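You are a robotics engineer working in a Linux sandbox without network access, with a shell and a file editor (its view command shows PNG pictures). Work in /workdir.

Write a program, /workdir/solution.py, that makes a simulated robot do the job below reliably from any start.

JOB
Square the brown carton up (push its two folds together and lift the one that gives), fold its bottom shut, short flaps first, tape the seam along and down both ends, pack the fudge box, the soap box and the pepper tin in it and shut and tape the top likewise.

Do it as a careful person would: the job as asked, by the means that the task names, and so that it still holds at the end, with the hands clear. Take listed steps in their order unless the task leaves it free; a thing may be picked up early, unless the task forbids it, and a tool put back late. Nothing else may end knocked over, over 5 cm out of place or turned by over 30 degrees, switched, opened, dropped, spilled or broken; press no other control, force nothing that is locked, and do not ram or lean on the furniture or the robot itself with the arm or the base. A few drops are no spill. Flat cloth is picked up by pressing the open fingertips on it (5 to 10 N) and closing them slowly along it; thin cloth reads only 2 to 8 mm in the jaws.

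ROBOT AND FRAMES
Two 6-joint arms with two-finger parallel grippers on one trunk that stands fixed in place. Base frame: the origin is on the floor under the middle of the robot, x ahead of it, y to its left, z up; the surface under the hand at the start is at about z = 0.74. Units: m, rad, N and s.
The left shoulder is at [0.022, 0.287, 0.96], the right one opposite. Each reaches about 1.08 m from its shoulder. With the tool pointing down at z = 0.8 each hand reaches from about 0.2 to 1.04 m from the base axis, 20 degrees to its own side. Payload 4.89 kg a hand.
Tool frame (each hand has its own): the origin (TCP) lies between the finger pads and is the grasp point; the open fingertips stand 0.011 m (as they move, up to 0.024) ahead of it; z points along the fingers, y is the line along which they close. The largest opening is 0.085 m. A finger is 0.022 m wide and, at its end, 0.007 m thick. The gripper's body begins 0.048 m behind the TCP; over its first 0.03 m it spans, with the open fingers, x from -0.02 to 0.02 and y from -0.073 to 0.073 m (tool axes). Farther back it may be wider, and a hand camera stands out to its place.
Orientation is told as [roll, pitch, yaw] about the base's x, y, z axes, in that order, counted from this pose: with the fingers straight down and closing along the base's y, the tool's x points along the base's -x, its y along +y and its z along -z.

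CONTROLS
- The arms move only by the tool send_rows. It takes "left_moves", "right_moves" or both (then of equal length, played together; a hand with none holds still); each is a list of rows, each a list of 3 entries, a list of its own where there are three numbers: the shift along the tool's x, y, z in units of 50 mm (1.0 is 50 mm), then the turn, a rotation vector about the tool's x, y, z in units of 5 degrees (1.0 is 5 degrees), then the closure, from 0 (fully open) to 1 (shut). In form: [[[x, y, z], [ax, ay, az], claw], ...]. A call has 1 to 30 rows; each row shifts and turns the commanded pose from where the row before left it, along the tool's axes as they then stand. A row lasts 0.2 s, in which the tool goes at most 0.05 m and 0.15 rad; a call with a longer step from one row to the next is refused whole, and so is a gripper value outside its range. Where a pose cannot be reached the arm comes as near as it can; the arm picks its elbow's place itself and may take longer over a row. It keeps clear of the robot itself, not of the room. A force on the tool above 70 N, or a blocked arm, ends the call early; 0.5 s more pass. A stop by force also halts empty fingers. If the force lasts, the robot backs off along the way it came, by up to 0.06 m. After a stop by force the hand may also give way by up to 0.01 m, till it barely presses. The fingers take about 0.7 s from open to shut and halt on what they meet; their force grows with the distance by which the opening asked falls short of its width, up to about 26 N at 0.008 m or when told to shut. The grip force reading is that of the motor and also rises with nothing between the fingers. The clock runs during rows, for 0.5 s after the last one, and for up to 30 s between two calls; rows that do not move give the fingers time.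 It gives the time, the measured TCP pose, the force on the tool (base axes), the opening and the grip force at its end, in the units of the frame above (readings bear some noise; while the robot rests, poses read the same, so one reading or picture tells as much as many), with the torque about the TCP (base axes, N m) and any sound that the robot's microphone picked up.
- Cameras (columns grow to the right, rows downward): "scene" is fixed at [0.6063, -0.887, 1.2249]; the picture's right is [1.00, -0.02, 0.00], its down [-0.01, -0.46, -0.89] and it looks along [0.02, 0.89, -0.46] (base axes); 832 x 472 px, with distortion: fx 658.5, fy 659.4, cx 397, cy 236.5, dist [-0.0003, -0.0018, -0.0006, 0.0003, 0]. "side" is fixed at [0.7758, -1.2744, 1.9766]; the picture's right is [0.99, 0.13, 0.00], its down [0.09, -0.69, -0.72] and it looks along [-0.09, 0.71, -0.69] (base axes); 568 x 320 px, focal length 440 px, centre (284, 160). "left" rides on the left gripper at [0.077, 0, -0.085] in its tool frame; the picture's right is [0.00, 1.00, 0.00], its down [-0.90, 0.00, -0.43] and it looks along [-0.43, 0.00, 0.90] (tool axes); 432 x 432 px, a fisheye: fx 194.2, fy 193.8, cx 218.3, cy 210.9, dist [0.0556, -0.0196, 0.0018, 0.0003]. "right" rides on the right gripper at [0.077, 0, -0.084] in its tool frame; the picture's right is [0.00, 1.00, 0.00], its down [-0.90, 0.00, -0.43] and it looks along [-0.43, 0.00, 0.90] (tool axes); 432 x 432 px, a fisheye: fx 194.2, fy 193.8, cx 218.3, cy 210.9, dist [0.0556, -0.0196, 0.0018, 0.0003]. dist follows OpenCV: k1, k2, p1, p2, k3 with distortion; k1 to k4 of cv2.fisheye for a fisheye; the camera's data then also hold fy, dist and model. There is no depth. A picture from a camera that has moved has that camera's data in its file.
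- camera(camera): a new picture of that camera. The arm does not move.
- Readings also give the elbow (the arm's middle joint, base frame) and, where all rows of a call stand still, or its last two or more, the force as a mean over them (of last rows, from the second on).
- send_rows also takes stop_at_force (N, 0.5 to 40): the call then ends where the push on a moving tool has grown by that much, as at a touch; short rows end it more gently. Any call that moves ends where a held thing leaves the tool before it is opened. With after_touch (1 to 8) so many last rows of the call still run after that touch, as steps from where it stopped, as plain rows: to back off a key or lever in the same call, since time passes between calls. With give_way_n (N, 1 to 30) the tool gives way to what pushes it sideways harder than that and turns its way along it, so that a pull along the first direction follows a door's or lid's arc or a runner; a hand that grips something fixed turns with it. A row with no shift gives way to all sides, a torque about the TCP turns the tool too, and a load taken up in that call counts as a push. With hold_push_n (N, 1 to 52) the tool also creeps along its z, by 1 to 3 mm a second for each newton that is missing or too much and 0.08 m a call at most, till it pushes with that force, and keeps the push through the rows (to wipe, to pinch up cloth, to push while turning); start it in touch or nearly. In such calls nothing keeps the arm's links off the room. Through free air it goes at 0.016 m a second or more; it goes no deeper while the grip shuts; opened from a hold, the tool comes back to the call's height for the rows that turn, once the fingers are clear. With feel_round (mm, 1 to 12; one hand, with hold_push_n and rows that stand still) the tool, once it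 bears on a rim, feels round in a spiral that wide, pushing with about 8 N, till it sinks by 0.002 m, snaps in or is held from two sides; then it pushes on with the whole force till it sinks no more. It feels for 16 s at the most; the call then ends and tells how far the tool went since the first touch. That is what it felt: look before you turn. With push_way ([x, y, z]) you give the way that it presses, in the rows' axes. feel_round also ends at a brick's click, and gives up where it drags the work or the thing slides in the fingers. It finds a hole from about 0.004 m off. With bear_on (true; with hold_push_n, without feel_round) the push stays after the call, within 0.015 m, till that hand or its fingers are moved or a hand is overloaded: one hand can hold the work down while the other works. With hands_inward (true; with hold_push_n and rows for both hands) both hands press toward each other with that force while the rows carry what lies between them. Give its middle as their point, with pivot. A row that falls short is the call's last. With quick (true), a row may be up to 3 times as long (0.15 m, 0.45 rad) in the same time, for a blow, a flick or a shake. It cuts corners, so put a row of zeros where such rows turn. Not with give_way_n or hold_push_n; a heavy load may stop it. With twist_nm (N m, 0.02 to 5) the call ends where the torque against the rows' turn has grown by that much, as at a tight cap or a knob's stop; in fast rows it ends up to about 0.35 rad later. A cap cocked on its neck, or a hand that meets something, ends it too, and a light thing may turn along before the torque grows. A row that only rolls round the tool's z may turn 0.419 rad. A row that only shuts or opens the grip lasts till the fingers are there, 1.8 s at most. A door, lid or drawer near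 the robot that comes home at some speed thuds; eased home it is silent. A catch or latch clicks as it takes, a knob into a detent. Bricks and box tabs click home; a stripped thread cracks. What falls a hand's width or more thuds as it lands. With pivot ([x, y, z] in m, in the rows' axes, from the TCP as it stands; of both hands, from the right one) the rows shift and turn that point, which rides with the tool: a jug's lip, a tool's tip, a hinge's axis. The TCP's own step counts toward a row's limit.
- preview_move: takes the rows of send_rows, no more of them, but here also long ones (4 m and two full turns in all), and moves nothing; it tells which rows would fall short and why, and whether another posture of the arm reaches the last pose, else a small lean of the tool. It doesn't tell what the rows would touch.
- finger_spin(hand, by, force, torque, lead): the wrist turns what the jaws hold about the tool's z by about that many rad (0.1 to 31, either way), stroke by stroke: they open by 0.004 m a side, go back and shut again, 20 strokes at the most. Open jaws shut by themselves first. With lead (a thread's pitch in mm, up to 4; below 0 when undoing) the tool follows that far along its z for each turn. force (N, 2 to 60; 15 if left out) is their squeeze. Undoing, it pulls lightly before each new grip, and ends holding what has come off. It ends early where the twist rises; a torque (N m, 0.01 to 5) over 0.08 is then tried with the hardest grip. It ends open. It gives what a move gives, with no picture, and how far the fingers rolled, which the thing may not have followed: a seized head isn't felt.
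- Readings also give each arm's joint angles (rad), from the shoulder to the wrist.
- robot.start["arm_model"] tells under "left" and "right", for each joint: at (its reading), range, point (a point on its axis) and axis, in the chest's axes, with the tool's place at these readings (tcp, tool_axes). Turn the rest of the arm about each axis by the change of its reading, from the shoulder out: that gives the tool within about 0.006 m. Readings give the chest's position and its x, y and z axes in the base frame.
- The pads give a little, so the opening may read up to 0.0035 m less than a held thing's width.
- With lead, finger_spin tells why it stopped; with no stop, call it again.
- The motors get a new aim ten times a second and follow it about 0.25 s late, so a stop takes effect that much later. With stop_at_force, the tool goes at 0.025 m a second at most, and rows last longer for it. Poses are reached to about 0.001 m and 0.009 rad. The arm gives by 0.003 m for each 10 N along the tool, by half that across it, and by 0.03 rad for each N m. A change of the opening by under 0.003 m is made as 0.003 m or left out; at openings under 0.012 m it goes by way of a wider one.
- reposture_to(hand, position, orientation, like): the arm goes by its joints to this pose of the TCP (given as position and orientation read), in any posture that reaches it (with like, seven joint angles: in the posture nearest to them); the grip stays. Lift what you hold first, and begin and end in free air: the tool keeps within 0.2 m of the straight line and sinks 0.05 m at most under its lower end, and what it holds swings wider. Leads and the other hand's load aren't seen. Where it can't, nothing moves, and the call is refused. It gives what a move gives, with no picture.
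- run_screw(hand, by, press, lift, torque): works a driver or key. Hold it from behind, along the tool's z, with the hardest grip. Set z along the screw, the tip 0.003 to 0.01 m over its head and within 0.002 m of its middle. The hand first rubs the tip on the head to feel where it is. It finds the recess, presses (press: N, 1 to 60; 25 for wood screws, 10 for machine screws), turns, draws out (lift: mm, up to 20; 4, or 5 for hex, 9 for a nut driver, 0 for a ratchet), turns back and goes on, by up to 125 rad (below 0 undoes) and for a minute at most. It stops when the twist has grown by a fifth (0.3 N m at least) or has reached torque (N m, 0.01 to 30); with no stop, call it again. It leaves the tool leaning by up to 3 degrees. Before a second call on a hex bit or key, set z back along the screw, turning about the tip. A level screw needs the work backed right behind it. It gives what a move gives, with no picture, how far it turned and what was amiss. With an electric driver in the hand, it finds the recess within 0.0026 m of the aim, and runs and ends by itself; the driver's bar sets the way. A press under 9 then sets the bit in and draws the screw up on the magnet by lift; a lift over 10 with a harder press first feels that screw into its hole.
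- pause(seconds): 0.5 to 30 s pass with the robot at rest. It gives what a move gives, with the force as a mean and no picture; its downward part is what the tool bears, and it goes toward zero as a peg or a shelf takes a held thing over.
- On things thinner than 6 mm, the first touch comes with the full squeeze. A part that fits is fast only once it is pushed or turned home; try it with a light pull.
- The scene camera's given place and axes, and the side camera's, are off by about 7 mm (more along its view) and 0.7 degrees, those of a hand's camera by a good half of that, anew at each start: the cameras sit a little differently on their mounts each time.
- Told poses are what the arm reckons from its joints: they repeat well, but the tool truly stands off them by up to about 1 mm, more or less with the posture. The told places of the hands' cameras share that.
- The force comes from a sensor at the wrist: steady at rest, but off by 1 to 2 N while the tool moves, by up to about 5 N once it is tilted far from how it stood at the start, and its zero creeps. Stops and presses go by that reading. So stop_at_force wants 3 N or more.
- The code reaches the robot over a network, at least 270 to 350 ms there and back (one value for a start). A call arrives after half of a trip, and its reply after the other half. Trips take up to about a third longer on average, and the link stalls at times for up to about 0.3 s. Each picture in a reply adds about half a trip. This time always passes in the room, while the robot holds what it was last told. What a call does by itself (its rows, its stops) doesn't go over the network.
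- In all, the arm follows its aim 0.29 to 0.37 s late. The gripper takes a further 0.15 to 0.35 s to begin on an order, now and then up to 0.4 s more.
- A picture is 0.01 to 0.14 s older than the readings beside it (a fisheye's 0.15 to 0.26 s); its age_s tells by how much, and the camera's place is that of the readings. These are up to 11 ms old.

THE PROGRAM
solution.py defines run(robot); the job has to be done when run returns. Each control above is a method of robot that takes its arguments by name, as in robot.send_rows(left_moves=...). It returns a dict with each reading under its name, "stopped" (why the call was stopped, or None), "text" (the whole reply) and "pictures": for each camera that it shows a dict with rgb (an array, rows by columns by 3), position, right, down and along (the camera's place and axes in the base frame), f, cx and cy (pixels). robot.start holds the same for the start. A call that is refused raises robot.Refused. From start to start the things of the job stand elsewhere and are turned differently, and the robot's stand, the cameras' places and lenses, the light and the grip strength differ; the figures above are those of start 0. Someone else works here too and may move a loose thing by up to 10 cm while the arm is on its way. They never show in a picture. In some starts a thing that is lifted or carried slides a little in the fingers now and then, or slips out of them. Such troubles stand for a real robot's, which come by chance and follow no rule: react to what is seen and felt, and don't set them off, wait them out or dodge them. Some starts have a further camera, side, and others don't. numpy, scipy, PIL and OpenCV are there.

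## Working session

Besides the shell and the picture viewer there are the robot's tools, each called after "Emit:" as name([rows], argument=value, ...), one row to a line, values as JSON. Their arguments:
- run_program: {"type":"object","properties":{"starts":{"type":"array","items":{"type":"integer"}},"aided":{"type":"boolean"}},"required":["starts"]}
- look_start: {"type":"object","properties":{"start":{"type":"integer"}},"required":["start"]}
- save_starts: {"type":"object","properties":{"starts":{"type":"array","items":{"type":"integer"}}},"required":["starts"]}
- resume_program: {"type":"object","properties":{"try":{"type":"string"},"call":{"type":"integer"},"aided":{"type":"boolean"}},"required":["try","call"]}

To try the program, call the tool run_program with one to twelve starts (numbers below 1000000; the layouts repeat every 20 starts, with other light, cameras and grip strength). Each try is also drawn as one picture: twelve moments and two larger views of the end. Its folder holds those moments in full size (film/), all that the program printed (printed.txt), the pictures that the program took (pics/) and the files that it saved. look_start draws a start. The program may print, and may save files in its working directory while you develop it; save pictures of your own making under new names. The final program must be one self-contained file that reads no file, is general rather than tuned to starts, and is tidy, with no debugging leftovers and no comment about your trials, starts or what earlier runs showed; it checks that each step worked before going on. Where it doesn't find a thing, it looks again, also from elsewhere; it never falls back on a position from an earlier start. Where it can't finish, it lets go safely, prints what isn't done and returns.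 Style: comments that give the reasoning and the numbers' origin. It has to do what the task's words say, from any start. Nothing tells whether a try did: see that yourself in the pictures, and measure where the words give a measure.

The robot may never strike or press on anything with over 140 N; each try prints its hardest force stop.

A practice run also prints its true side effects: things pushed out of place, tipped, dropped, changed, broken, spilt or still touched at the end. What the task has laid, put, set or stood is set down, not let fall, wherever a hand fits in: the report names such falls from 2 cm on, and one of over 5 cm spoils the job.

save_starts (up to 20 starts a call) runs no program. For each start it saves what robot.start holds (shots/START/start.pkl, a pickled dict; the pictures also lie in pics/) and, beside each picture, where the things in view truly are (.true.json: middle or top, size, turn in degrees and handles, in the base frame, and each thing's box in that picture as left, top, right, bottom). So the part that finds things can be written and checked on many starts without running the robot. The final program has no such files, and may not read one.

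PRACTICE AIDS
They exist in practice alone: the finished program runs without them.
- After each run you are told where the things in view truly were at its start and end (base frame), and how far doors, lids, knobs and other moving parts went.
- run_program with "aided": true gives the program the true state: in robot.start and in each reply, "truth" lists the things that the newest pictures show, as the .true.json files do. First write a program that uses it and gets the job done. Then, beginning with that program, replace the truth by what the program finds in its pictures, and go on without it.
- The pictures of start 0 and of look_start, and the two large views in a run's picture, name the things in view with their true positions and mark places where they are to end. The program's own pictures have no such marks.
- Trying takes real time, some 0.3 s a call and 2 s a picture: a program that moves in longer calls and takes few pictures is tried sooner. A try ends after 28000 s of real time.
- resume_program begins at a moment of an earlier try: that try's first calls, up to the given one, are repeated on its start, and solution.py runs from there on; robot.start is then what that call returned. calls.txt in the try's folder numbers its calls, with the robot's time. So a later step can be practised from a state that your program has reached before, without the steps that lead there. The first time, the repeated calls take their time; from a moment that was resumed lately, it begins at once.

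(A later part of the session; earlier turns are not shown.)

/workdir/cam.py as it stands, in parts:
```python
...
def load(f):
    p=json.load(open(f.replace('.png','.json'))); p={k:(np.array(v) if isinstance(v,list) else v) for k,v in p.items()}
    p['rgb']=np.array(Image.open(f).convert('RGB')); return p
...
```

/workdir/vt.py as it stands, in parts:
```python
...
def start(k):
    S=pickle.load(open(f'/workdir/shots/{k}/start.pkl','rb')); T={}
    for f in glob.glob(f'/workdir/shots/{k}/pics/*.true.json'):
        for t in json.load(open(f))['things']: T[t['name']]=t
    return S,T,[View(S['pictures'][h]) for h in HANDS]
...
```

View /workdir/start0/pics/000_scene.png

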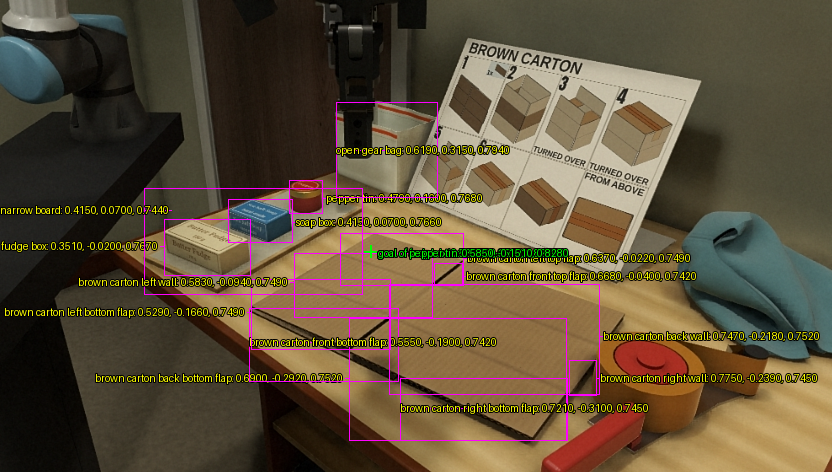

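```bash
cd /workdir && ls runs && cat runs/010_start13/solution.py && echo ------- && cat runs/011_start13/solution.py | head -70; echo -----; cat bot.py | head -80
```

```text
002_start13
003_start6
004_start13
005_start13
006_start13
007_start13
008_start13
009_start13
010_start13
011_start13
012_start13
013_start13
014_start13
015_start13
016_start13
017_start13
018_start13
019_start13
020_start0
020_start15
020_start19
020_start2
020_start3
020_start6
import sys; sys.path.insert(0,'/workdir')
from bot import *
def run(robot):
    b=Bot(robot)
    c=np.array([0.633,-0.018,0.74]); a=np.radians(-45); X=np.array([np.cos(a),np.sin(a),0]); Y=np.cross(Z,X)
    RR=b.cmd['right'][1]; p0=b.cmd['right'][0]; pl,RL=b.cmd['left']
    b.pic('scene')
    b.shift('right',-.026*X,step=.003); st(b,'pre')
    F0=p0-.011*X; F0[2]=.74+.0125; P=F0-.17*X; P[2]=.7435
    def arc(al):
        pre=np.interp(al,[3,6,15,30,45,70,85,100,120],[.026,.024,.012,.004,.002,.003,.005,.005,.002])
        lam=np.radians(np.interp(al,[20,80,135],[0,45,55])); a=np.radians(al)
        rad=np.cos(a)*X+np.sin(a)*Z; n=np.cos(lam)*X+np.sin(lam)*Z
        F=P+(.17-pre)*rad+n*np.interp(al,[3,45],[0,.0035])
        Q=ex(-Y*lam)
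        return F+Q@(p0-F0),Q@RR
    def sweep(a0,a1):
        b.play({'right':[arc(al) for al in np.linspace(a0,a1,int(abs(a1-a0)/3)+2)[1:]]}); st(b,a1)
    sweep(3,12); sweep(12,30); sweep(30,45)
    e=pl-.011*X-.0212*Z
    def lean(d): Q=ex(-Y*np.radians(d)); return e+Q@(pl-e)+.022*(1-np.cos(np.radians(d)))*X-.003*Z,Q@RL
    b.go(left=lean(14),step=.01); st(b,'lean')
    sweep(45,60); sweep(60,75); sweep(75,88)
    b.pic('scene')
    b.shift('left',-.015*X+.02*Z,step=.005); st(b,'left off')
    b.go(left=[(b.cmd['left'][0]-.05*X+.15*Z,b.cmd['left'][1]),(b.cmd['left'][0]-.22*X+.25*Z,RL)])
    for a0,a1 in ((88,100),(100,112),(112,124),(124,136)): sweep(a0,a1)
    b.pic('scene')
    for a0,a1 in ((136,124),(124,112),(112,100),(100,90)): sweep(a0,a1)
    b.shift('right',.03*(X+Z),step=.004); st(b,'free'); b.rest(5); st(b)
-------
import sys; sys.path.insert(0,'/workdir')
from bot import *
def run(robot):
    b=Bot(robot)
    c=np.array([0.633,-0.018,0.74]); a=np.radians(-45); X=np.array([np.cos(a),np.sin(a),0]); Y=np.cross(Z,X)
    RR=b.cmd['right'][1]; p0=b.cmd['right'][0]; pl,RL=b.cmd['left']
    b.pic('scene')
    b.shift('right',-.026*X,step=.003); st(b,'pre')
    F0=p0-.011*X; F0[2]=.74+.0125; P=F0-.17*X; P[2]=.7435
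    def arc(al):
        pre=np.interp(al,[3,6,15,30,45,70,85,100,120],[.026,.024,.012,.004,.002,.003,.005,.005,.002])
        lam=np.radians(np.interp(al,[20,80,135],[0,45,55])); a=np.radians(al)
        rad=np.cos(a)*X+np.sin(a)*Z; n=np.cos(lam)*X+np.sin(lam)*Z
        F=P+(.17-pre)*rad+n*np.interp(al,[3,45],[0,.0035])
        Q=ex(-Y*lam)
        return F+Q@(p0-F0),Q@RR
    def sweep(a0,a1):
        b.play({'right':[arc(al) for al in np.linspace(a0,a1,int(abs(a1-a0)/3)+2)[1:]]}); st(b,a1)
    sweep(3,12); sweep(12,30); sweep(30,45)
    e=pl-.011*X-.0212*Z
    def lean(d): Q=ex(-Y*np.radians(d)); return e+Q@(pl-e)+.022*(1-np.cos(np.radians(d)))*X-.003*Z,Q@RL
    b.go(left=lean(14),step=.01); st(b,'lean')
    sweep(45,60); sweep(60,75); sweep(75,88)
    b.pic('scene')
    b.shift('left',-.015*X+.02*Z,step=.005); st(b,'left off')
    b.go(left=[(b.cmd['left'][0]-.05*X+.15*Z,b.cmd['left'][1]),(b.cmd['left'][0]-.22*X+.25*Z,RL)])
    sweep(88,120); sweep(120,145); sweep(145,110); sweep(110,95)
    b.shift('right',.03*(X+Z),step=.004); st(b,'free')
    b.go(right=[(b.cmd['right'][0]+.08*X+.08*Z,b.cmd['right'][1]),(c+.22*X+.3*Z,RR)])
    t={t['name']:t for t in b.r['truth']}
    C=np.array(t['brown carton']['centre']); C[2]=.74+.0885
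    flip(b,C,X,np.array([.65,-.04,.74+.136]))
    b.pic('scene'); b.pic('side'); st(b,'flipped')
def flip(b,C,X,C1,ph0=-70):
    Y=np.cross(Z,X); be=np.radians(22)
    def P(C,ph,out,back=0):
        o={}
        for h,sg in (('left',-1),('right',1)):
            up=np.cos(np.radians(ph))*Z+np.sin(np.radians(ph))*Y
            z=-(np.cos(be)*up+np.sin(be)*sg*X); R=tool(z,sg*X)
            o[h]=(C+sg*X*(.1235+out)-R@[-.011,0,.011]+back*Z,R,0)
        return o
    b.go(**P(C,-20,.04,.2)); b.go(**P(C,ph0,.04,.12)); b.go(**P(C,ph0,.03),step=.02); st(b,'beside')
    b.go(**P(C,ph0,-.005),step=.004); st(b,'squeezed')
    H=C.copy(); H[2]=.74+.18; b.go(**P(H,ph0,-.005),step=.01); st(b,'lifted')
    H=C1.copy(); H[2]=.74+.18; b.go(**P(H,ph0+90,-.005),turn=.07); st(b,'turned'); b.pic('scene')
    b.go(**P(C1+.01*Z,ph0+90,-.005),step=.01)
    b.go(**P(C1-.01*Z,ph0+90,-.005),step=.003,stop_at_force=4); st(b,'down'); b.show()
    b.go(**{h:(b.cmd[h][0]+sg*.03*X,b.cmd[h][1]) for h,sg in (('left',-1),('right',1))},step=.005); st(b,'released')
    b.go(**P(C1,0,.04,.17))
-----
import numpy as np, time
from scipy.spatial.transform import Rotation as Rot
from kin import *
Z=np.array([0,0,1.])
def unit(v): v=np.asarray(v,float); return v/np.linalg.norm(v)
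def tool(z,x):
    z=unit(z); x=unit(np.asarray(x,float)-z*(z@x)); return np.c_[x,np.cross(z,x),z]
def rpy2R(o): return Rot.from_euler('xyz',o).as_matrix()@R0
def rv(R): return Rot.from_matrix(R).as_rotvec()
def ex(v): return Rot.from_rotvec(v).as_matrix()
np.set_printoptions(precision=4,suppress=True,linewidth=200)
class Bot:
    def __init__(s,robot):
        s.robot=robot; s.r=robot.start; s.cmd={}; s.claw={}
        for h in ('left','right'):
            s.cmd[h]=s.pose(h); s.claw[h]=1.0 if s.r[h+'_grasp_force']>8 else float(np.clip(1-s.r[h+'_opening']/.085,0,1))
    def pose(s,h): return np.array(s.r[h+'_position'],float),rpy2R(s.r[h+'_orientation'])
    def F(s,h): return np.array(s.r[h+'_ft_force'])
    def T(s,h): return np.array(s.r[h+'_ft_torque'])
    def q(s,h): return np.array(s.r[h+'_joint angles'])[[0,1,3,4,5,6]]
    def play(s,paths,**o):
        n=max(len(p) for p in paths.values())
        for i in range(0,n,30):
            a={}
            for h,P in paths.items():
                P=list(P)+[P[-1]]*(n-len(P)); p,R=s.cmd[h]; rows=[]
                for w in P[i:i+30]:
                    if len(w)>2: s.claw[h]=float(w[2])
                    rows.append([(R.T@(w[0]-p)/.05).tolist(),(np.degrees(rv(R.T@w[1]))/5).tolist(),s.claw[h]]); p,R=w[0],w[1]
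                a[h+'_moves']=rows; s.cmd[h]=(np.array(p),R)
            s.r=s.robot.send_rows(**a,**o)
            odd=[l for l in s.r['text'].split('\n') if not l.startswith(('clock','left_','right_','stops so far','hardest press','chest','left joints','right joints'))]
            if odd: print('  !',s.r['clock'],[o[:130] for o in odd if 'as much as was asked' not in o] or 'touch')
            if s.r['stopped'] or any('out of reach' in l for l in odd):
                for h in (s.cmd if 'limit' in str(s.r['stopped']) else paths): s.cmd[h]=s.pose(h)
                return False
        return True
    def line(s,a,b,n):
        w=rv(a[1].T@b[1])
        return [(a[0]+(b[0]-a[0])*k/n,a[1]@ex(w*k/n))+tuple(b[2:]) for k in range(1,n+1)]
    def go(s,step=.04,turn=.13,**k):
        t={h:k.pop(h) for h in ('left','right') if h in k}
        t={h:(v if isinstance(v,list) else [v]) for h,v in t.items()}
        cur={h:s.cmd[h] for h in t}; P={h:[] for h in t}
        for i in range(max(len(v) for v in t.values())):
            nx={h:v[min(i,len(v)-1)] for h,v in t.items()}
            n=int(np.ceil(max(max(np.linalg.norm(nx[h][0]-cur[h][0])/step,np.linalg.norm(rv(cur[h][1].T@nx[h][1]))/turn,.1) for h in t)))
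            for h in t: P[h]+=s.line(cur[h],nx[h],n)
            cur=nx
        return s.play(P,**k)
    def shift(s,h,d,**k): return s.go(**{h:(s.cmd[h][0]+np.array(d),s.cmd[h][1])},**k)
    def grip(s,**c): return s.play({h:[s.cmd[h]+(v,)] for h,v in c.items()})
    def rest(s,t=.5): s.r=s.robot.pause(seconds=t)
    def pic(s,c):
        r=s.robot.camera(camera=c); s.truth={t['name']:t for t in r.get('truth',[])}; return r['pictures'][c]
    def show(s,tag='',hs=('left','right')):
        print(tag,s.r['clock'],*[f"{h[0]} p{s.pose(h)[0]} dp{(1000*(s.pose(h)[0]-s.cmd[h][0])).round(1)} F{s.F(h)} T{s.T(h)} o{s.r[h+'_opening']} g{s.r[h+'_grasp_force']}" for h in hs])
    def angles(s,tag='',c=None):
        if c: s.pic(c)
        else: s.truth={t['name']:t for t in s.r.get('truth',[])}
        print(tag,' '.join(sorted(''.join(w[0] for w in k.split()[2:]).replace('b','B',k.split()[2]=='back')+'%.1f'%t['now'] for k,t in s.truth.items() if 'now' in t)),{k:v for k,v in s.truth.get('brown carton',{}).items() if k in('centre','yaw','tilt')})

def st(b,tag=''):
    t={t['name']:t for t in b.r['truth']}
    print(tag,b.r['clock'],' '.join(sorted(''.join(w[0] for w in k.split()[2:]).replace('b','B',k.split()[2]=='back')+'%.0f'%v['now'] for k,v in t.items() if 'now' in v)),*[v for k,v in t.get('brown carton',{}).items() if k in('centre','yaw','tilt')],'FL',b.F('left'),'FR',b.F('right'))
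def look_R(cam,target,up):
    a=unit(np.array(target,float)-cam); d=-np.array(up,float); d=unit(d-a*(d@a))
    C=np.array([[0,1,0],[-.903,0,-.43],[-.43,0,.903]]).T
    R=Rot.from_matrix(np.c_[np.cross(d,a),d,a]@C.T).as_matrix()
    return cam-R@np.array([.077,0,-.085]),R
import kin2
def travel(b,step=.04,turn=.13,**T):
    Q={h:(kin2.ik(h,*b.cmd[h]),kin2.ik(h,*T[h][:2])) for h in T}
    n=1
    while True:
        P={h:[kin2.fk(h,q) for q in np.linspace(*Q[h],n+1)] for h in T}
        m=max(max(np.linalg.norm(u[0]-v[0])/step,np.linalg.norm(rv(u[1].T@v[1]))/turn) for p in P.values() for u,v in zip(p,p[1:]))
        if m<=1 and n>1: break
        n=max(n+1,int(n*m))
    return b.play({h:[w+tuple(T[h][2:]) for w in P[h][1:]] for h in T})
```

```bash
cd /workdir && for r in 015 016 017 018 019; do echo "--- $r"; cat runs/${r}_start13/solution.py | cut -c1-260; done; echo; cat runs/019_start13/printed.txt | cut -c1-220 | head -40
```

```text
--- 015
import sys; sys.path.insert(0,'/workdir')
from ex import *
def run(robot):
    b=Bot(robot)
    b.pic('side'); b.rest(); C=centre(b)
    b.go(**short(C,130),step=.005); sw(b,short,C,130,152); b.rest(8); sw(b,short,C,152,100); b.go(**short(C,70,dz=.01),step=.015); st(b,'rest')
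    b.go(**short(C,60,dz=.12))
    L=long_(C,-15,dz=.06)
    b.go(left=[(C+.21*Z-.08*X+.06*Y,tool(-Z,Y-X)),L['left']],right=[(C+.21*Z+.08*X-.06*Y,tool(-Z,X-Y)),L['right']])
    b.go(**long_(C,-15),step=.02)
    if not sw(b,long_,C,-15,45,stop_at_force=15): return
    if not sw(b,long_,C,45,88,stop_at_force=15): return
    sw(b,long_,C,88,92); b.pic('side'); b.rest(8); sw(b,long_,C,92,40)
    b.go(**long_(C,20,dz=.07)); st(b,'free')
    R=tool(-Z*np.cos(.17)+X*np.sin(.17),-X)
    g=np.array([0.936,-0.301,0.769]); G=np.c_[Y,-X,Z]
    b.go(right=[(C+.2*Z+.25*X-.12*Y,tool(-Z,X)),(g+G@pt+.15*Z,G@Rt,.4)],left=(C+.16*Z-.02*X,R,0))
    b.pic('left'); st(b,'over')
    b.go(left=(C+(.0525+.011+.012)*Z-.02*X,R,0),step=.01); st(b,'12')
    for k in range(5):
        b.shift('left',-.003*Z,step=.002); st(b,k)
        if b.F('left')[2]>14: break
    b.show('',['left'])
    b.go(right=(g+G@pt,G@Rt),step=.015); b.rest()
    b.grip(right=1); b.rest(); b.show('grip',['right'])
    b.shift('right',.05*Z,step=.01); b.shift('right',.18*Z,step=.03)
    b.go(right=gp(C+.18*X+.03*Z,-10),turn=.08); b.rest(1); b.show('down'); print(b.q('right'))
    b.pic('right'); b.pic('left'); b.pic('scene'); b.pic('side')
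--- 016
import sys; sys.path.insert(0,'/workdir')
from ex import *
def run(robot):
    b=Bot(robot); b.claw['left']=0
    b.cmd['left']=(b.cmd['left'][0]-.005*Z,b.cmd['left'][1])
    b.pic('side'); b.rest(); C=centre(b); print(C)
    g=np.array([0.936,-0.301,0.769]); G=np.c_[Y,-X,Z]
    b.shift('left',-.004*Z,step=.002); st(b)
    b.shift('right',.05*Z+.05*X)
    travel(b,right=(g+G@pt+.2*Z,G@Rt,.4))
    b.go(right=(g+G@pt,G@Rt),step=.02); b.rest()
    b.grip(right=1); b.rest(); b.show('grip',['right'])
    b.shift('right',.05*Z,step=.01); b.shift('right',.18*Z,step=.03)
    travel(b,right=gp(C+.19*X+.03*Z,-10),turn=.08); b.rest(1); b.show('down'); print(b.q('right'))
    b.go(right=gp(C+.15*X+.0*Z,-10),step=.01); b.rest(1); b.show('near')
    b.pic('right'); b.pic('left'); b.pic('scene'); b.pic('side')
--- 017
import sys; sys.path.insert(0,'/workdir')
from ex import *
def run(robot):
    b=Bot(robot); b.claw['left']=0
    b.cmd['left']=(b.cmd['left'][0]-.0054*Z,b.cmd['left'][1])
    b.pic('side'); b.rest(); C=centre(b); rs(b,C)
    b.shift('left',-.002*Z,step=.002); rs(b,C)
    x=.14
    while x>.118:
        b.go(right=gp(C+x*X,-10),step=.003); rs(b,C,'press')
        if b.F('right')@X>6.5: break
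        x-=.003
    b.pic('right')
    pre=.1355-x
    for z in (.012,.024,.036,.047):
        b.go(right=gp(C+x*X+z*Z,-10),step=.003); rs(b,C,'up')
    b.pic('right')
    for a in (20,40,60,75,90):
        t=np.radians(a); pr=np.interp(a,[0,90],[pre,.004])
        b.go(right=gp(C+np.interp(a,[0,90],[.1235,.12])*X+np.interp(a,[0,90],[.047,.0525])*Z+(.012-pr)*(np.cos(t)*X+np.sin(t)*Z),-10),step=.002); rs(b,C,'corner')
    b.pic('right')
    for k in range(4):
        b.shift('right',-.015*X,step=.004); rs(b,C,'top')
    b.pic('right'); b.pic('side'); b.pic('scene')
--- 018
import sys; sys.path.insert(0,'/workdir')
from ex import *
import ex as E
def run(robot):
    b=Bot(robot); b.claw['left']=0
    C=np.array([0.6645,-0.0355,0.876])
    b.cmd['left']=(b.cmd['left'][0]-.006*Z,b.cmd['left'][1])
    b.cmd['right']=gp(C+.122*X+.047*Z,-10)
    b.pic('side'); b.rest(); rs(b,C)
    def to(x,z,th=-10,step=.003,tag=''): b.go(right=gp(C+x*X+z*Z,th),step=step,turn=.04); rs(b,C,tag)
    for x,z in ((.122,.054),(.120,.059),(.117,.062),(.113,.063),(.107,.063)): to(x,z,tag='corner')
    z=.063
    def reg(f=8):
        nonlocal z
        z+=np.clip((b.F('right')[2]+5.7-f)*.0004,-.002,.002)
    for x in (.10,.09,.075,.06): reg(); to(x,z,step=.004,tag='top')
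    b.pic('right')
    b.shift('left',.03*Z,step=.006); rs(b,C,'left up'); b.pic('left')
    R=tool(-Z*np.cos(.17)-Y*np.sin(.17),Y); p=C+.0*X+.068*Y+(.0525+.013)*Z
    b.go(left=[(b.cmd['left'][0]+.05*Y-.02*X,tool(-Z,Y-X)),(p+.02*Z,R)]); b.go(left=(p,R),step=.005); rs(b,C,'left')
    for k in range(6):
        if b.F('left')[2]>18: break
        b.shift('left',-.002*Z); rs(b,C,'left')
    for x,th in ((.03,-5),(0,5),(-.03,18),(-.06,31),(-.09,44),(-.11,55)): reg(); to(x,z,th,step=.005,tag='top')
    b.pic('right'); b.pic('side'); b.pic('scene')
--- 019
import sys; sys.path.insert(0,'/workdir')
from ex import *
import ex as E
def run(robot):
    b=Bot(robot); b.claw['left']=0
    C=np.array([0.6645,-0.0355,0.876])
    b.cmd['right']=gp(C+.06*X+.062*Z,-10)
    b.pic('side'); b.rest(); rs(b,C)
    def to(x,z,th=-10,step=.003,tag=''): b.go(right=gp(C+x*X+z*Z,th),step=step,turn=.04); rs(b,C,tag)
    z=.062
    def reg(f=8):
        nonlocal z
        z+=np.clip((b.F('right')[2]+5.7-f)*.0005,-.002,.002)
    d=unit(Y-X); l=np.radians(33); R=tool(-Z*np.cos(l)-d*np.sin(l),d); p=C+.0*X+.064*Y+(.0525+.003)*Z-R@[.011,0,.022]
    b.go(left=[(b.cmd['left'][0]+.03*Y+.01*Z,R,.55),(p+.01*Z,R)]); b.go(left=(p,R),step=.005); rs(b,C,'left')
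    for k in range(9):
        if b.F('left')[2]>18: break
        b.shift('left',-.0025*Z)
    rs(b,C,'left')
    for x,th in ((.02,-10),(-.02,-5),(-.06,5),(-.09,22),(-.11,42)): reg(); to(x,z,th,step=.006,tag='top')
    b.pic('right')
    for x,z in ((-.122,z),(-.128,.055),(-.129,.048),(-.129,.04)): to(x,z,42,tag='corner')
    x=-.129
    for z in (.03,.02,.01,.0):
        x+=np.clip((b.F('right')@X+6.5)*.001,-.003,.003); to(x,z,42,step=.004,tag='wall')
    b.pic('right'); b.pic('scene')
    for th in (36,30,24,18,12):
        to(x,0,th,tag='cut%d'%th)
        if abs(b.F('right')@X)>10: x-=.004
    b.pic('right'); b.pic('scene')

 283 rc [60. -0. 62.] r [59.  0. 65.] FR [ 1.7 -1.7  0.2] FL [0.  0.  0.6] [0.604, -0.097, 0.876] -45.0 90 [90, 90, 0]
left 287 rc [60. -0. 62.] r [59.  1. 65.] FR [ 2.  -1.6  0.9] FL [-0.1 -0.4  0.3] [0.604, -0.097, 0.876] -45.0 90 [90, 90, 0]
left 295 rc [60. -0. 62.] r [59.  1. 65.] FR [ 1.6 -1.7  0.4] FL [-0.6 -0.9 20.8] [0.605, -0.096, 0.876] -45.0 90 [90, 90, 0]
  ! 297.7 ['heard: rip']
top 298 rc [20. -0. 60.] r [18. -0. 65.] FR [ 2.4 -1.6  4.6] FL [-1.5 -0.2 20.8] [0.604, -0.096, 0.876] -45.0 90 [90, 90, 0]
  ! 300.7 ['heard: rip, rip, rip']
top 301 rc [-20.   0.  58.] r [-23.  -0.  65.] FR [ 2.7 -1.   8.1] FL [-1.8 -0.4 20.8] [0.604, -0.096, 0.876] -45.0 90 [90, 90, 0]
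  ! 304.3 ['heard: rip']
top 304 rc [-60.   0.  58.] r [-61.  -1.  64.] FR [ 1.7 -1.1  5. ] FL [-1.8 -0.3 20.8] [0.604, -0.096, 0.876] -45.0 90 [90, 90, 0]
  ! 308.3 ['heard: rip, rip']
top 308 rc [-90.   0.  57.] r [-91.  -0.  63.] FR [ 1.3 -1.5  6.1] FL [-1.5 -0.5 20.9] [0.604, -0.096, 0.876] -45.0 90 [90, 90, 0]
  ! 312.2 ['heard: rip']
top 312 rc [-110.    0.   56.] r [-112.   -0.   61.] FR [ 1.8 -1.2  2. ] FL [-1.5 -0.8 21. ] [0.604, -0.096, 0.876] -45.0 90 [90, 90, 0]
corner 314 rc [-122.    0.   56.] r [-124.   -1.   61.] FR [ 1.2 -1.2  1.1] FL [-2.  -0.3 21.2] [0.604, -0.096, 0.876] -45.0 90 [90, 90, 0]
corner 316 rc [-128.    0.   55.] r [-131.   -0.   60.] FR [ 1.8 -1.2 -0.2] FL [-1.7 -0.7 21. ] [0.604, -0.096, 0.876] -45.0 90 [90, 90, 0]
corner 318 rc [-129.   -0.   48.] r [-131.   -0.   55.] FR [-1.  -0.8  4.3] FL [-1.3 -0.5 21.3] [0.604, -0.096, 0.876] -45.0 90 [90, 90, 0]
corner 319 rc [-129.    0.   40.] r [-132.    0.   55.] FR [-6.8 -1.3 17.4] FL [-0.7 -0.6 20.6] [0.604, -0.096, 0.876] -45.0 90 [90, 90, 0]
wall 321 rc [-129.    0.   30.] r [-133.    3.   53.] FR [-12.9  -0.4  30.5] FL [-0.1 -2.  19.8] [0.604, -0.097, 0.876] -45.0 90 [90, 90, 0]
  ! 322.4 ['heard: rip']
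wall 322 rc [-132.    0.   20.] r [-136.    0.   25.] FR [ 0.6 -1.5 -0.1] FL [-1.8 -0.8 20.8] [0.605, -0.096, 0.876] -45.0 90 [90, 90, 0]
  ! 323.9 ['heard: snap, rip, snap']
wall 324 rc [-129.    0.   10.] r [-136.    0.   20.] FR [-6.3 -2.2 10. ] FL [-0.9 -0.4 20.1] [0.605, -0.096, 0.876] -45.0 90 [90, 90, 0]
wall 326 rc [-129.    0.   -0.] r [-136.    3.   19.] FR [-13.   -2.1  24.2] FL [ 0.   0.6 20.1] [0.605, -0.096, 0.876] -45.0 90 [90, 90, -1]
cut36 329 rc [-129.    0.    0.] r [-138.    4.   20.] FR [-15.5  -2.2  27. ] FL [ 0.   1.1 19.4] [0.606, -0.096, 0.876] -45.0 90 [90, 90, -1]
cut30 331 rc [-133.    0.    0.] r [-140.    5.   22.] FR [-13.6  -4.2  29.8] FL [-0.1  1.5 19.3] [0.606, -0.096, 0.876] -45.0 90 [90, 90, -1]
cut24 333 rc [-137.    0.    0.] r [-143.    6.   24.] FR [-12.   -3.5  32.6] FL [-0.2  1.9 18.7] [0.606, -0.096, 0.876] -45.0 90 [90, 90, -1]
cut18 335 rc [-141.    0.    0.] r [-145.    7.   26.] FR [-8.6 -2.6 35.9] FL [-0.4  1.8 19. ] [0.606, -0.096, 0.876] -45.0 90 [90, 90, -1]
cut12 338 rc [-141.    0.    0.] r [-146.    8.   29.] FR [-6.6 -3.3 41.8] FL [-0.4  2.1 18.9] [0.606, -0.096, 0.876] -45.0 90 [90, 90, -1]
```

```bash
cd /workdir && cat runs/017_start13/printed.txt | cut -c1-200 | head -24; echo; cat runs/018_start13/printed.txt | cut -c1-200 | head -24; echo; cat runs/010_start13/printed.txt | cut -c1-200 | head -24; python3 -c "
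import pickle
S=pickle.load(open('shots/0/start.pkl','rb')); print(S.keys()); print(S['text'][:1500])"
```

```text
 244 rc [150.  -1.   2.] r [150.  -1.   2.] FR [ 1.6 -1.1  0.3] FL [-1.5 -0.4 12.4] [0.604, -0.097, 0.876] -45.0 90 [90, 90, 0]
 245 rc [150.  -1.   2.] r [150.  -1.   2.] FR [ 1.6 -0.9 -0.4] FL [ 1.8 -0.6 16. ] [0.604, -0.097, 0.876] -45.0 90 [90, 90, 0]
press 247 rc [140.  -0.   0.] r [140.  -0.  -0.] FR [ 1.8 -1.1 -0.4] FL [ 0.5  0.6 16.2] [0.604, -0.097, 0.876] -45.0 90 [90, 90, 0]
press 248 rc [137.   0.   0.] r [137.   0.  -0.] FR [ 1.7 -1.  -0.2] FL [ 0.6  0.3 16.1] [0.604, -0.097, 0.876] -45.0 90 [90, 90, 0]
press 249 rc [134.   0.   0.] r [134.   1.  -1.] FR [ 2.2 -1.1  0. ] FL [ 0.6  0.6 16.1] [0.604, -0.097, 0.876] -45.0 90 [90, 90, 0]
press 251 rc [131.  -0.   0.] r [131.   0.  -1.] FR [ 1.6 -1.3 -0.7] FL [ 0.6  0.6 16.1] [0.604, -0.097, 0.876] -45.0 90 [90, 90, 0]
press 252 rc [128.   0.   0.] r [131.   1.  -1.] FR [ 4.2 -1.1 -0.3] FL [ 0.2  0.8 16.4] [0.604, -0.097, 0.876] -45.0 90 [90, 90, 0]
press 253 rc [125.   0.   0.] r [130.   0.  -2.] FR [ 5.6 -1.1  0. ] FL [ 0.1  0.4 16.6] [0.604, -0.097, 0.876] -45.0 90 [90, 90, 0]
press 254 rc [122.  -0.   0.] r [130.   0.  -2.] FR [ 7.5 -1.3  0.1] FL [-0.1  0.4 16.2] [0.604, -0.097, 0.876] -45.0 90 [90, 90, 0]
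  ! 256.9 ['heard: rip']
up 257 rc [122.  -0.  12.] r [130.   0.  10.] FR [ 7.1 -1.3 -1.3] FL [-0.6  0.6 16.5] [0.604, -0.097, 0.876] -45.0 90 [90, 90, 0]
  ! 258.9 ['heard: rip']
up 259 rc [122.  -0.  24.] r [130.   0.  22.] FR [ 6.4 -1.2 -1. ] FL [-0.6  0.4 16.3] [0.604, -0.097, 0.876] -45.0 90 [90, 90, 0]
  ! 260.9 ['heard: rip']
up 261 rc [122.  -0.  36.] r [130.  -0.  35.] FR [ 6.6 -1.5 -1.2] FL [-0.4  0.4 16.3] [0.604, -0.097, 0.876] -45.0 90 [90, 90, 0]
up 263 rc [122.  -0.  47.] r [130.  -0.  46.] FR [ 6.2 -0.7 -0.8] FL [-0.4  0.3 16.9] [0.604, -0.097, 0.876] -45.0 90 [90, 90, 0]
corner 264 rc [123.   0.  48.] r [130.  -0.  47.] FR [ 6.1 -1.1 -1.1] FL [-0.4  0.1 16.3] [0.604, -0.097, 0.876] -45.0 90 [90, 90, 0]
corner 266 rc [124.   0.  51.] r [129.   0.  51.] FR [ 5.2 -1.2 -0.6] FL [-0.4  0.4 16.8] [0.604, -0.097, 0.876] -45.0 90 [90, 90, 0]
corner 267 rc [124.   0.  55.] r [128.   0.  55.] FR [ 4.2 -1.4  0.6] FL [-0.2  0.2 16.2] [0.604, -0.097, 0.876] -45.0 90 [90, 90, 0]
  ! 268.4 ['heard: rip']
corner 268 rc [122.   0.  58.] r [125.   0.  59.] FR [ 4.1 -1.3  2.6] FL [-0.4  0.2 16.3] [0.604, -0.097, 0.876] -45.0 90 [90, 90, 0]
corner 270 rc [120.   0.  60.] r [121.   0.  61.] FR [ 3.4 -0.8  2.1] FL [-0.5  0.6 16.6] [0.604, -0.097, 0.876] -45.0 90 [90, 90, 0]
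top 272 rc [105.  -0.  60.] r [119.   1.  61.] FR [12.5 -0.9  8.3] FL [-0.7  0.1 16.2] [0.604, -0.097, 0.876] -45.0 90 [90, 90, 0]
top 274 rc [90. -0. 60.] r [111.   5.  63.] FR [16.8  1.3 13.3] FL [-2.5 -1.3 16.5] [0.603, -0.097, 0.876] -45.0 90 [90, 90, 1]

 264 rc [122.  -0.  47.] r [131.   0.  46.] FR [ 6.2 -0.9 -1. ] FL [-0.4  0.5 16.5] [0.604, -0.097, 0.876] -45.0 90 [90, 90, 0]
corner 266 rc [122.  -0.  54.] r [130.   1.  54.] FR [ 6.4 -0.8  1. ] FL [-0.4  0.4 16.2] [0.604, -0.097, 0.876] -45.0 90 [90, 90, 0]
  ! 267.4 ['heard: rip']
corner 267 rc [120.   0.  59.] r [124.   1.  60.] FR [ 4.  -1.1  2.5] FL [ 0.1  0.7 16.2] [0.604, -0.097, 0.876] -45.0 90 [90, 90, 0]
corner 269 rc [117.  -0.  62.] r [121.   1.  62.] FR [ 4.1 -1.6  1.5] FL [-0.1  0.4 16.1] [0.604, -0.097, 0.876] -45.0 90 [90, 90, 0]
corner 270 rc [113.  -0.  63.] r [116.   1.  65.] FR [ 4.8 -0.7  4.8] FL [-0.1  0.2 16.3] [0.604, -0.097, 0.876] -45.0 90 [90, 90, 0]
corner 272 rc [107.   0.  63.] r [106.   0.  65.] FR [ 2.7 -1.3  6.5] FL [ 0.2  0.4 16.5] [0.604, -0.097, 0.876] -45.0 90 [90, 90, 0]
top 273 rc [100.  -0.  62.] r [99.  0. 65.] FR [ 2.9 -1.2  6.4] FL [ 0.4  0.6 16.1] [0.604, -0.097, 0.876] -45.0 90 [90, 90, 0]
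  ! 274.5 ['heard: rip']
top 274 rc [90. -0. 62.] r [89.  0. 65.] FR [ 3.  -0.9  9.1] FL [ 0.4  0.4 16.2] [0.604, -0.097, 0.876] -45.0 90 [90, 90, 0]
  ! 276.2 ['heard: rip']
top 276 rc [75. -0. 62.] r [74.  1. 65.] FR [ 2.8 -0.9  7.1] FL [ 0.1  0.5 15.9] [0.604, -0.097, 0.876] -45.0 90 [90, 90, 0]
top 278 rc [60. -0. 62.] r [59.  0. 65.] FR [ 2.9 -1.5  8.4] FL [ 0.5  0.5 15.7] [0.604, -0.097, 0.876] -45.0 90 [90, 90, 0]
  ! 280.6 ['stopped in row 5 (left hand): the held thing left the tool; the commanded pose is now the measured one']
left up 281 rc [60. -0. 62.] r [58.  0. 65.] FR [ 2.1 -1.7  2.1] FL [ 0.3 -0.4 -0.2] [0.604, -0.097, 0.876] -45.0 90 [90, 90, 0]
left 287 rc [60. -0. 62.] r [59.  1. 65.] FR [ 1.8 -1.8  0.4] FL [-0.8  0.1  0.3] [0.604, -0.097, 0.876] -45.0 90 [90, 90, 0]
left 288 rc [60. -0. 62.] r [59.  1. 65.] FR [ 1.3 -1.3  0.2] FL [-0.4  0.4  2.4] [0.604, -0.097, 0.876] -45.0 90 [90, 90, 0]
left 289 rc [60. -0. 62.] r [59.  1. 65.] FR [ 1.4 -1.4 -0.1] FL [-1.3 -0.6  6.4] [0.604, -0.097, 0.876] -45.0 90 [90, 90, 0]
left 290 rc [60. -0. 62.] r [59.  1. 65.] FR [ 1.6 -1.8 -0.3] FL [-1.3 -0.6 10.4] [0.604, -0.097, 0.876] -45.0 90 [90, 90, 0]
left 292 rc [60. -0. 62.] r [59.  1. 65.] FR [ 1.8 -1.5  0.1] FL [-3.7  0.4 14.4] [0.604, -0.097, 0.876] -45.0 90 [90, 90, 0]
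left 293 rc [60. -0. 62.] r [59.  1. 65.] FR [ 1.7 -1.4 -0.4] FL [-4.2  0.  16.1] [0.604, -0.097, 0.876] -45.0 90 [90, 90, 0]
left 294 rc [60. -0. 62.] r [59.  1. 65.] FR [ 1.6 -1.4 -0.1] FL [-4.6 -0.1 20.1] [0.604, -0.097, 0.876] -45.0 90 [90, 90, 0]
  ! 296.9 ['heard: rip']
top 297 rc [30. -0. 60.] r [29.  0. 65.] FR [ 2.4 -0.6  4.9] FL [-4.   0.4 20. ] [0.604, -0.097, 0.876] -45.0 90 [90, 90, 0]

pre 29.7 Bbf0 Btf0 Bw177 lbf0 ltf0 lw3 rbf-0 rtf-0 rw3 [0.624, -0.01, 0.742] -45.0 0 FL [-22.6  22.9   9. ] FR [ 25.9 -25.9   0.7]
12 31.5 Bbf0 Btf0 Bw169 lbf0 ltf0 lw11 rbf-0 rtf-0 rw11 [0.626, -0.012, 0.742] -45.0 0 FL [-16.7  17.2   6.3] FR [ 14.7 -14.6   1. ]
30 33.9 Bbf0 Btf0 Bw152 lbf0 ltf0 lw28 rbf-0 rtf-0 rw28 [0.63, -0.016, 0.742] -45.0 0 FL [-5.5  6.2  1.3] FR [ 5.1 -5.2  0.9]
45 36.0 Bbf0 Btf0 Bw136 ftf0 lbf0 ltf0 lw44 rbf-0 rtf-0 rw44 [0.632, -0.017, 0.742] -45.0 0 FL [-3.4  3.4 -0.2] FR [ 3.3 -3.2  0.6]
lean 37.4 Bbf0 Btf0 Bw136 ftf0 lbf0 ltf0 lw44 rbf-0 rtf-0 rw44 [0.632, -0.017, 0.743] -45.0 1 FL [-2.6  1.7 -0.5] FR [ 2.5 -3.   0.9]
60 39.6 Bbf0 Btf0 Bw120 ftf0 lbf0 ltf0 lw60 rbf-0 rtf-0 rw60 [0.632, -0.017, 0.743] -45.0 1 FL [-3.   2.4 -0.5] FR [ 3.1 -3.5  4.2]
75 41.8 Bbf0 Btf0 Bw105 ftf0 lbf0 ltf0 lw75 rbf-0 rtf-0 rw75 [0.633, -0.017, 0.744] -45.0 1 FL [-3.   2.8 -0.9] FR [ 2.1 -2.7  7.3]
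88 43.8 Bbf0 Btf0 Bw91 ftf0 lbf0 ltf0 lw89 rbf-0 rtf-0 rw89 [0.636, -0.021, 0.744] -45.0 1 FL [-11.   10.7  -1.4] FR [ 8.  -9.6 10.1]
left off 46.4 Bbf0 Btf0 Bw90 ftf0 lbf0 ltf0 lw90 rbf-0 rtf-0 rw90 [0.636, -0.02, 0.742] -45.0 0 FL [ 0.  -0.7 -0.5] FR [ 1.  -1.1  4.2]
100 51.3 Bbf0 Btf0 Bw78 fbf0 ftf0 lbf0 ltf0 lw102 rbf-0 rtf-0 rw102 [0.634, -0.019, 0.742] -45.0 0 FL [ 0.3  0.2 -0.6] FR [ 0.5 -1.1  0.8]
112 53.3 Bbf0 Btf0 Bw68 fbf0 ftf0 lbf0 ltf0 lw112 rbf-0 rtf-0 rw112 [0.631, -0.015, 0.742] -45.0 0 FL [ 0.1 -0.4 -0.4] FR [-0.1 -1.5  0.5]
124 55.2 Bbf0 Btf0 Bw56 fbf0 ftf0 lbf0 ltf0 lw124 rbf-0 rtf-0 rw124 [0.63, -0.014, 0.742] -45.0 0 FL [-0.4  0.  -0.2] FR [ 0.9 -0.1  1.3]
136 57.2 Bbf0 Btf0 Bw45 fbf0 ftf0 lbf0 ltf0 lw135 rbf-0 rtf-0 rw135 [0.629, -0.014, 0.742] -45.0 0 FL [-0.2  0.  -0.2] FR [ 0.3 -1.9  3. ]
124 59.7 Bbf0 Btf0 Bw56 fbf0 ftf0 lbf0 ltf0 lw124 rbf-0 rtf-0 rw124 [0.629, -0.014, 0.742] -45.0 0 FL [ 0.  -0.4 -0.4] FR [-0.4 -0.2  0. ]
112 61.6 Bbf0 Btf0 Bw68 fbf0 ftf0 lbf0 ltf0 lw112 rbf-0 rtf-0 rw112 [0.629, -0.014, 0.742] -45.0 0 FL [ 0.1  0.2 -0.4] FR [-0.3  0.2  0.1]
100 63.6 Bbf0 Btf0 Bw80 fbf0 ftf0 lbf0 ltf0 lw100 rbf-0 rtf-0 rw100 [0.629, -0.014, 0.742] -45.0 0 FL [-0.2 -0.1 -0.4] FR [-0.1  0.   0.5]
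90 65.4 Bbf0 Btf0 Bw90 fbf0 ftf0 lbf0 ltf0 lw90 rbf-0 rtf-0 rw90 [0.629, -0.014, 0.742] -45.0 0 FL [ 0.  -0.6 -0.5] FR [-0.6  0.   0.1]
free 68.6 Bbf0 Btf0 Bw101 fbf0 ftf0 lbf0 ltf0 lw79 rbf-0 rtf-0 rw79 [0.629, -0.014, 0.742] -45.0 0 FL [ 0.   0.  -0.4] FR [-0.2 -0.2 -0.4]
 74.4 Bbf0 Btf0 Bw101 fbf0 ftf0 lbf0 ltf0 lw79 rbf-0 rtf-0 rw79 [0.629, -0.014, 0.742] -45.0 0 FL [-0.1 -0.1 -0.8] FR [-0.4 -0.1 -0.6]
dict_keys(['stopped', 'text', 'clock', 'left_position', 'left_orientation', 'left_ft_force', 'left_ft_torque', 'left_opening', 'left_grasp_force', 'left_joint angles', 'left_elbow', 'right_position', 'right_orientation', 'right_ft_force', 'right_ft_torque', 'right_opening', 'right_grasp_force', 'right_joint angles', 'right_elbow', 'chest position', 'chest axes', 'pictures', 'arm_model'])
clock: 0.0
left_position: [0.5428, 0.1417, 1.0128]
left_orientation: [0.0, 0.0, 0.0]
left_ft_force: [0.0, 0.0, 0.0]
left_ft_torque: [0.0, 0.0, 0.0]
left_opening: 0.0853
left_grasp_force: 0.1
left_joint angles: [0.281, 0.164, 0.0, 1.73, 1.894, 1.571, 0.281]
left_elbow: [0.1249, 0.3939, 1.379]
right_position: [0.5909, -0.3379, 1.0511]
right_orientation: [0.0, 0.0, 0.0]
right_ft_force: [0.0, 0.0, 0.0]
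right_ft_torque: [0.0, 0.0, 0.0]
right_opening: 0.0853
right_grasp_force: 0.1
right_joint angles: [-0.098, 0.091, 0.0, 1.712, 1.803, 1.571, -0.098]
right_elbow: [0.0991, -0.4168, 1.383]
chest position: [0.0002, -0.0001, 0.9601]
chest axes: [[1.0, 0.0, 0.0], [0.0, 1.0, 0.0], [0.0, 0.0, 1.0]]
```

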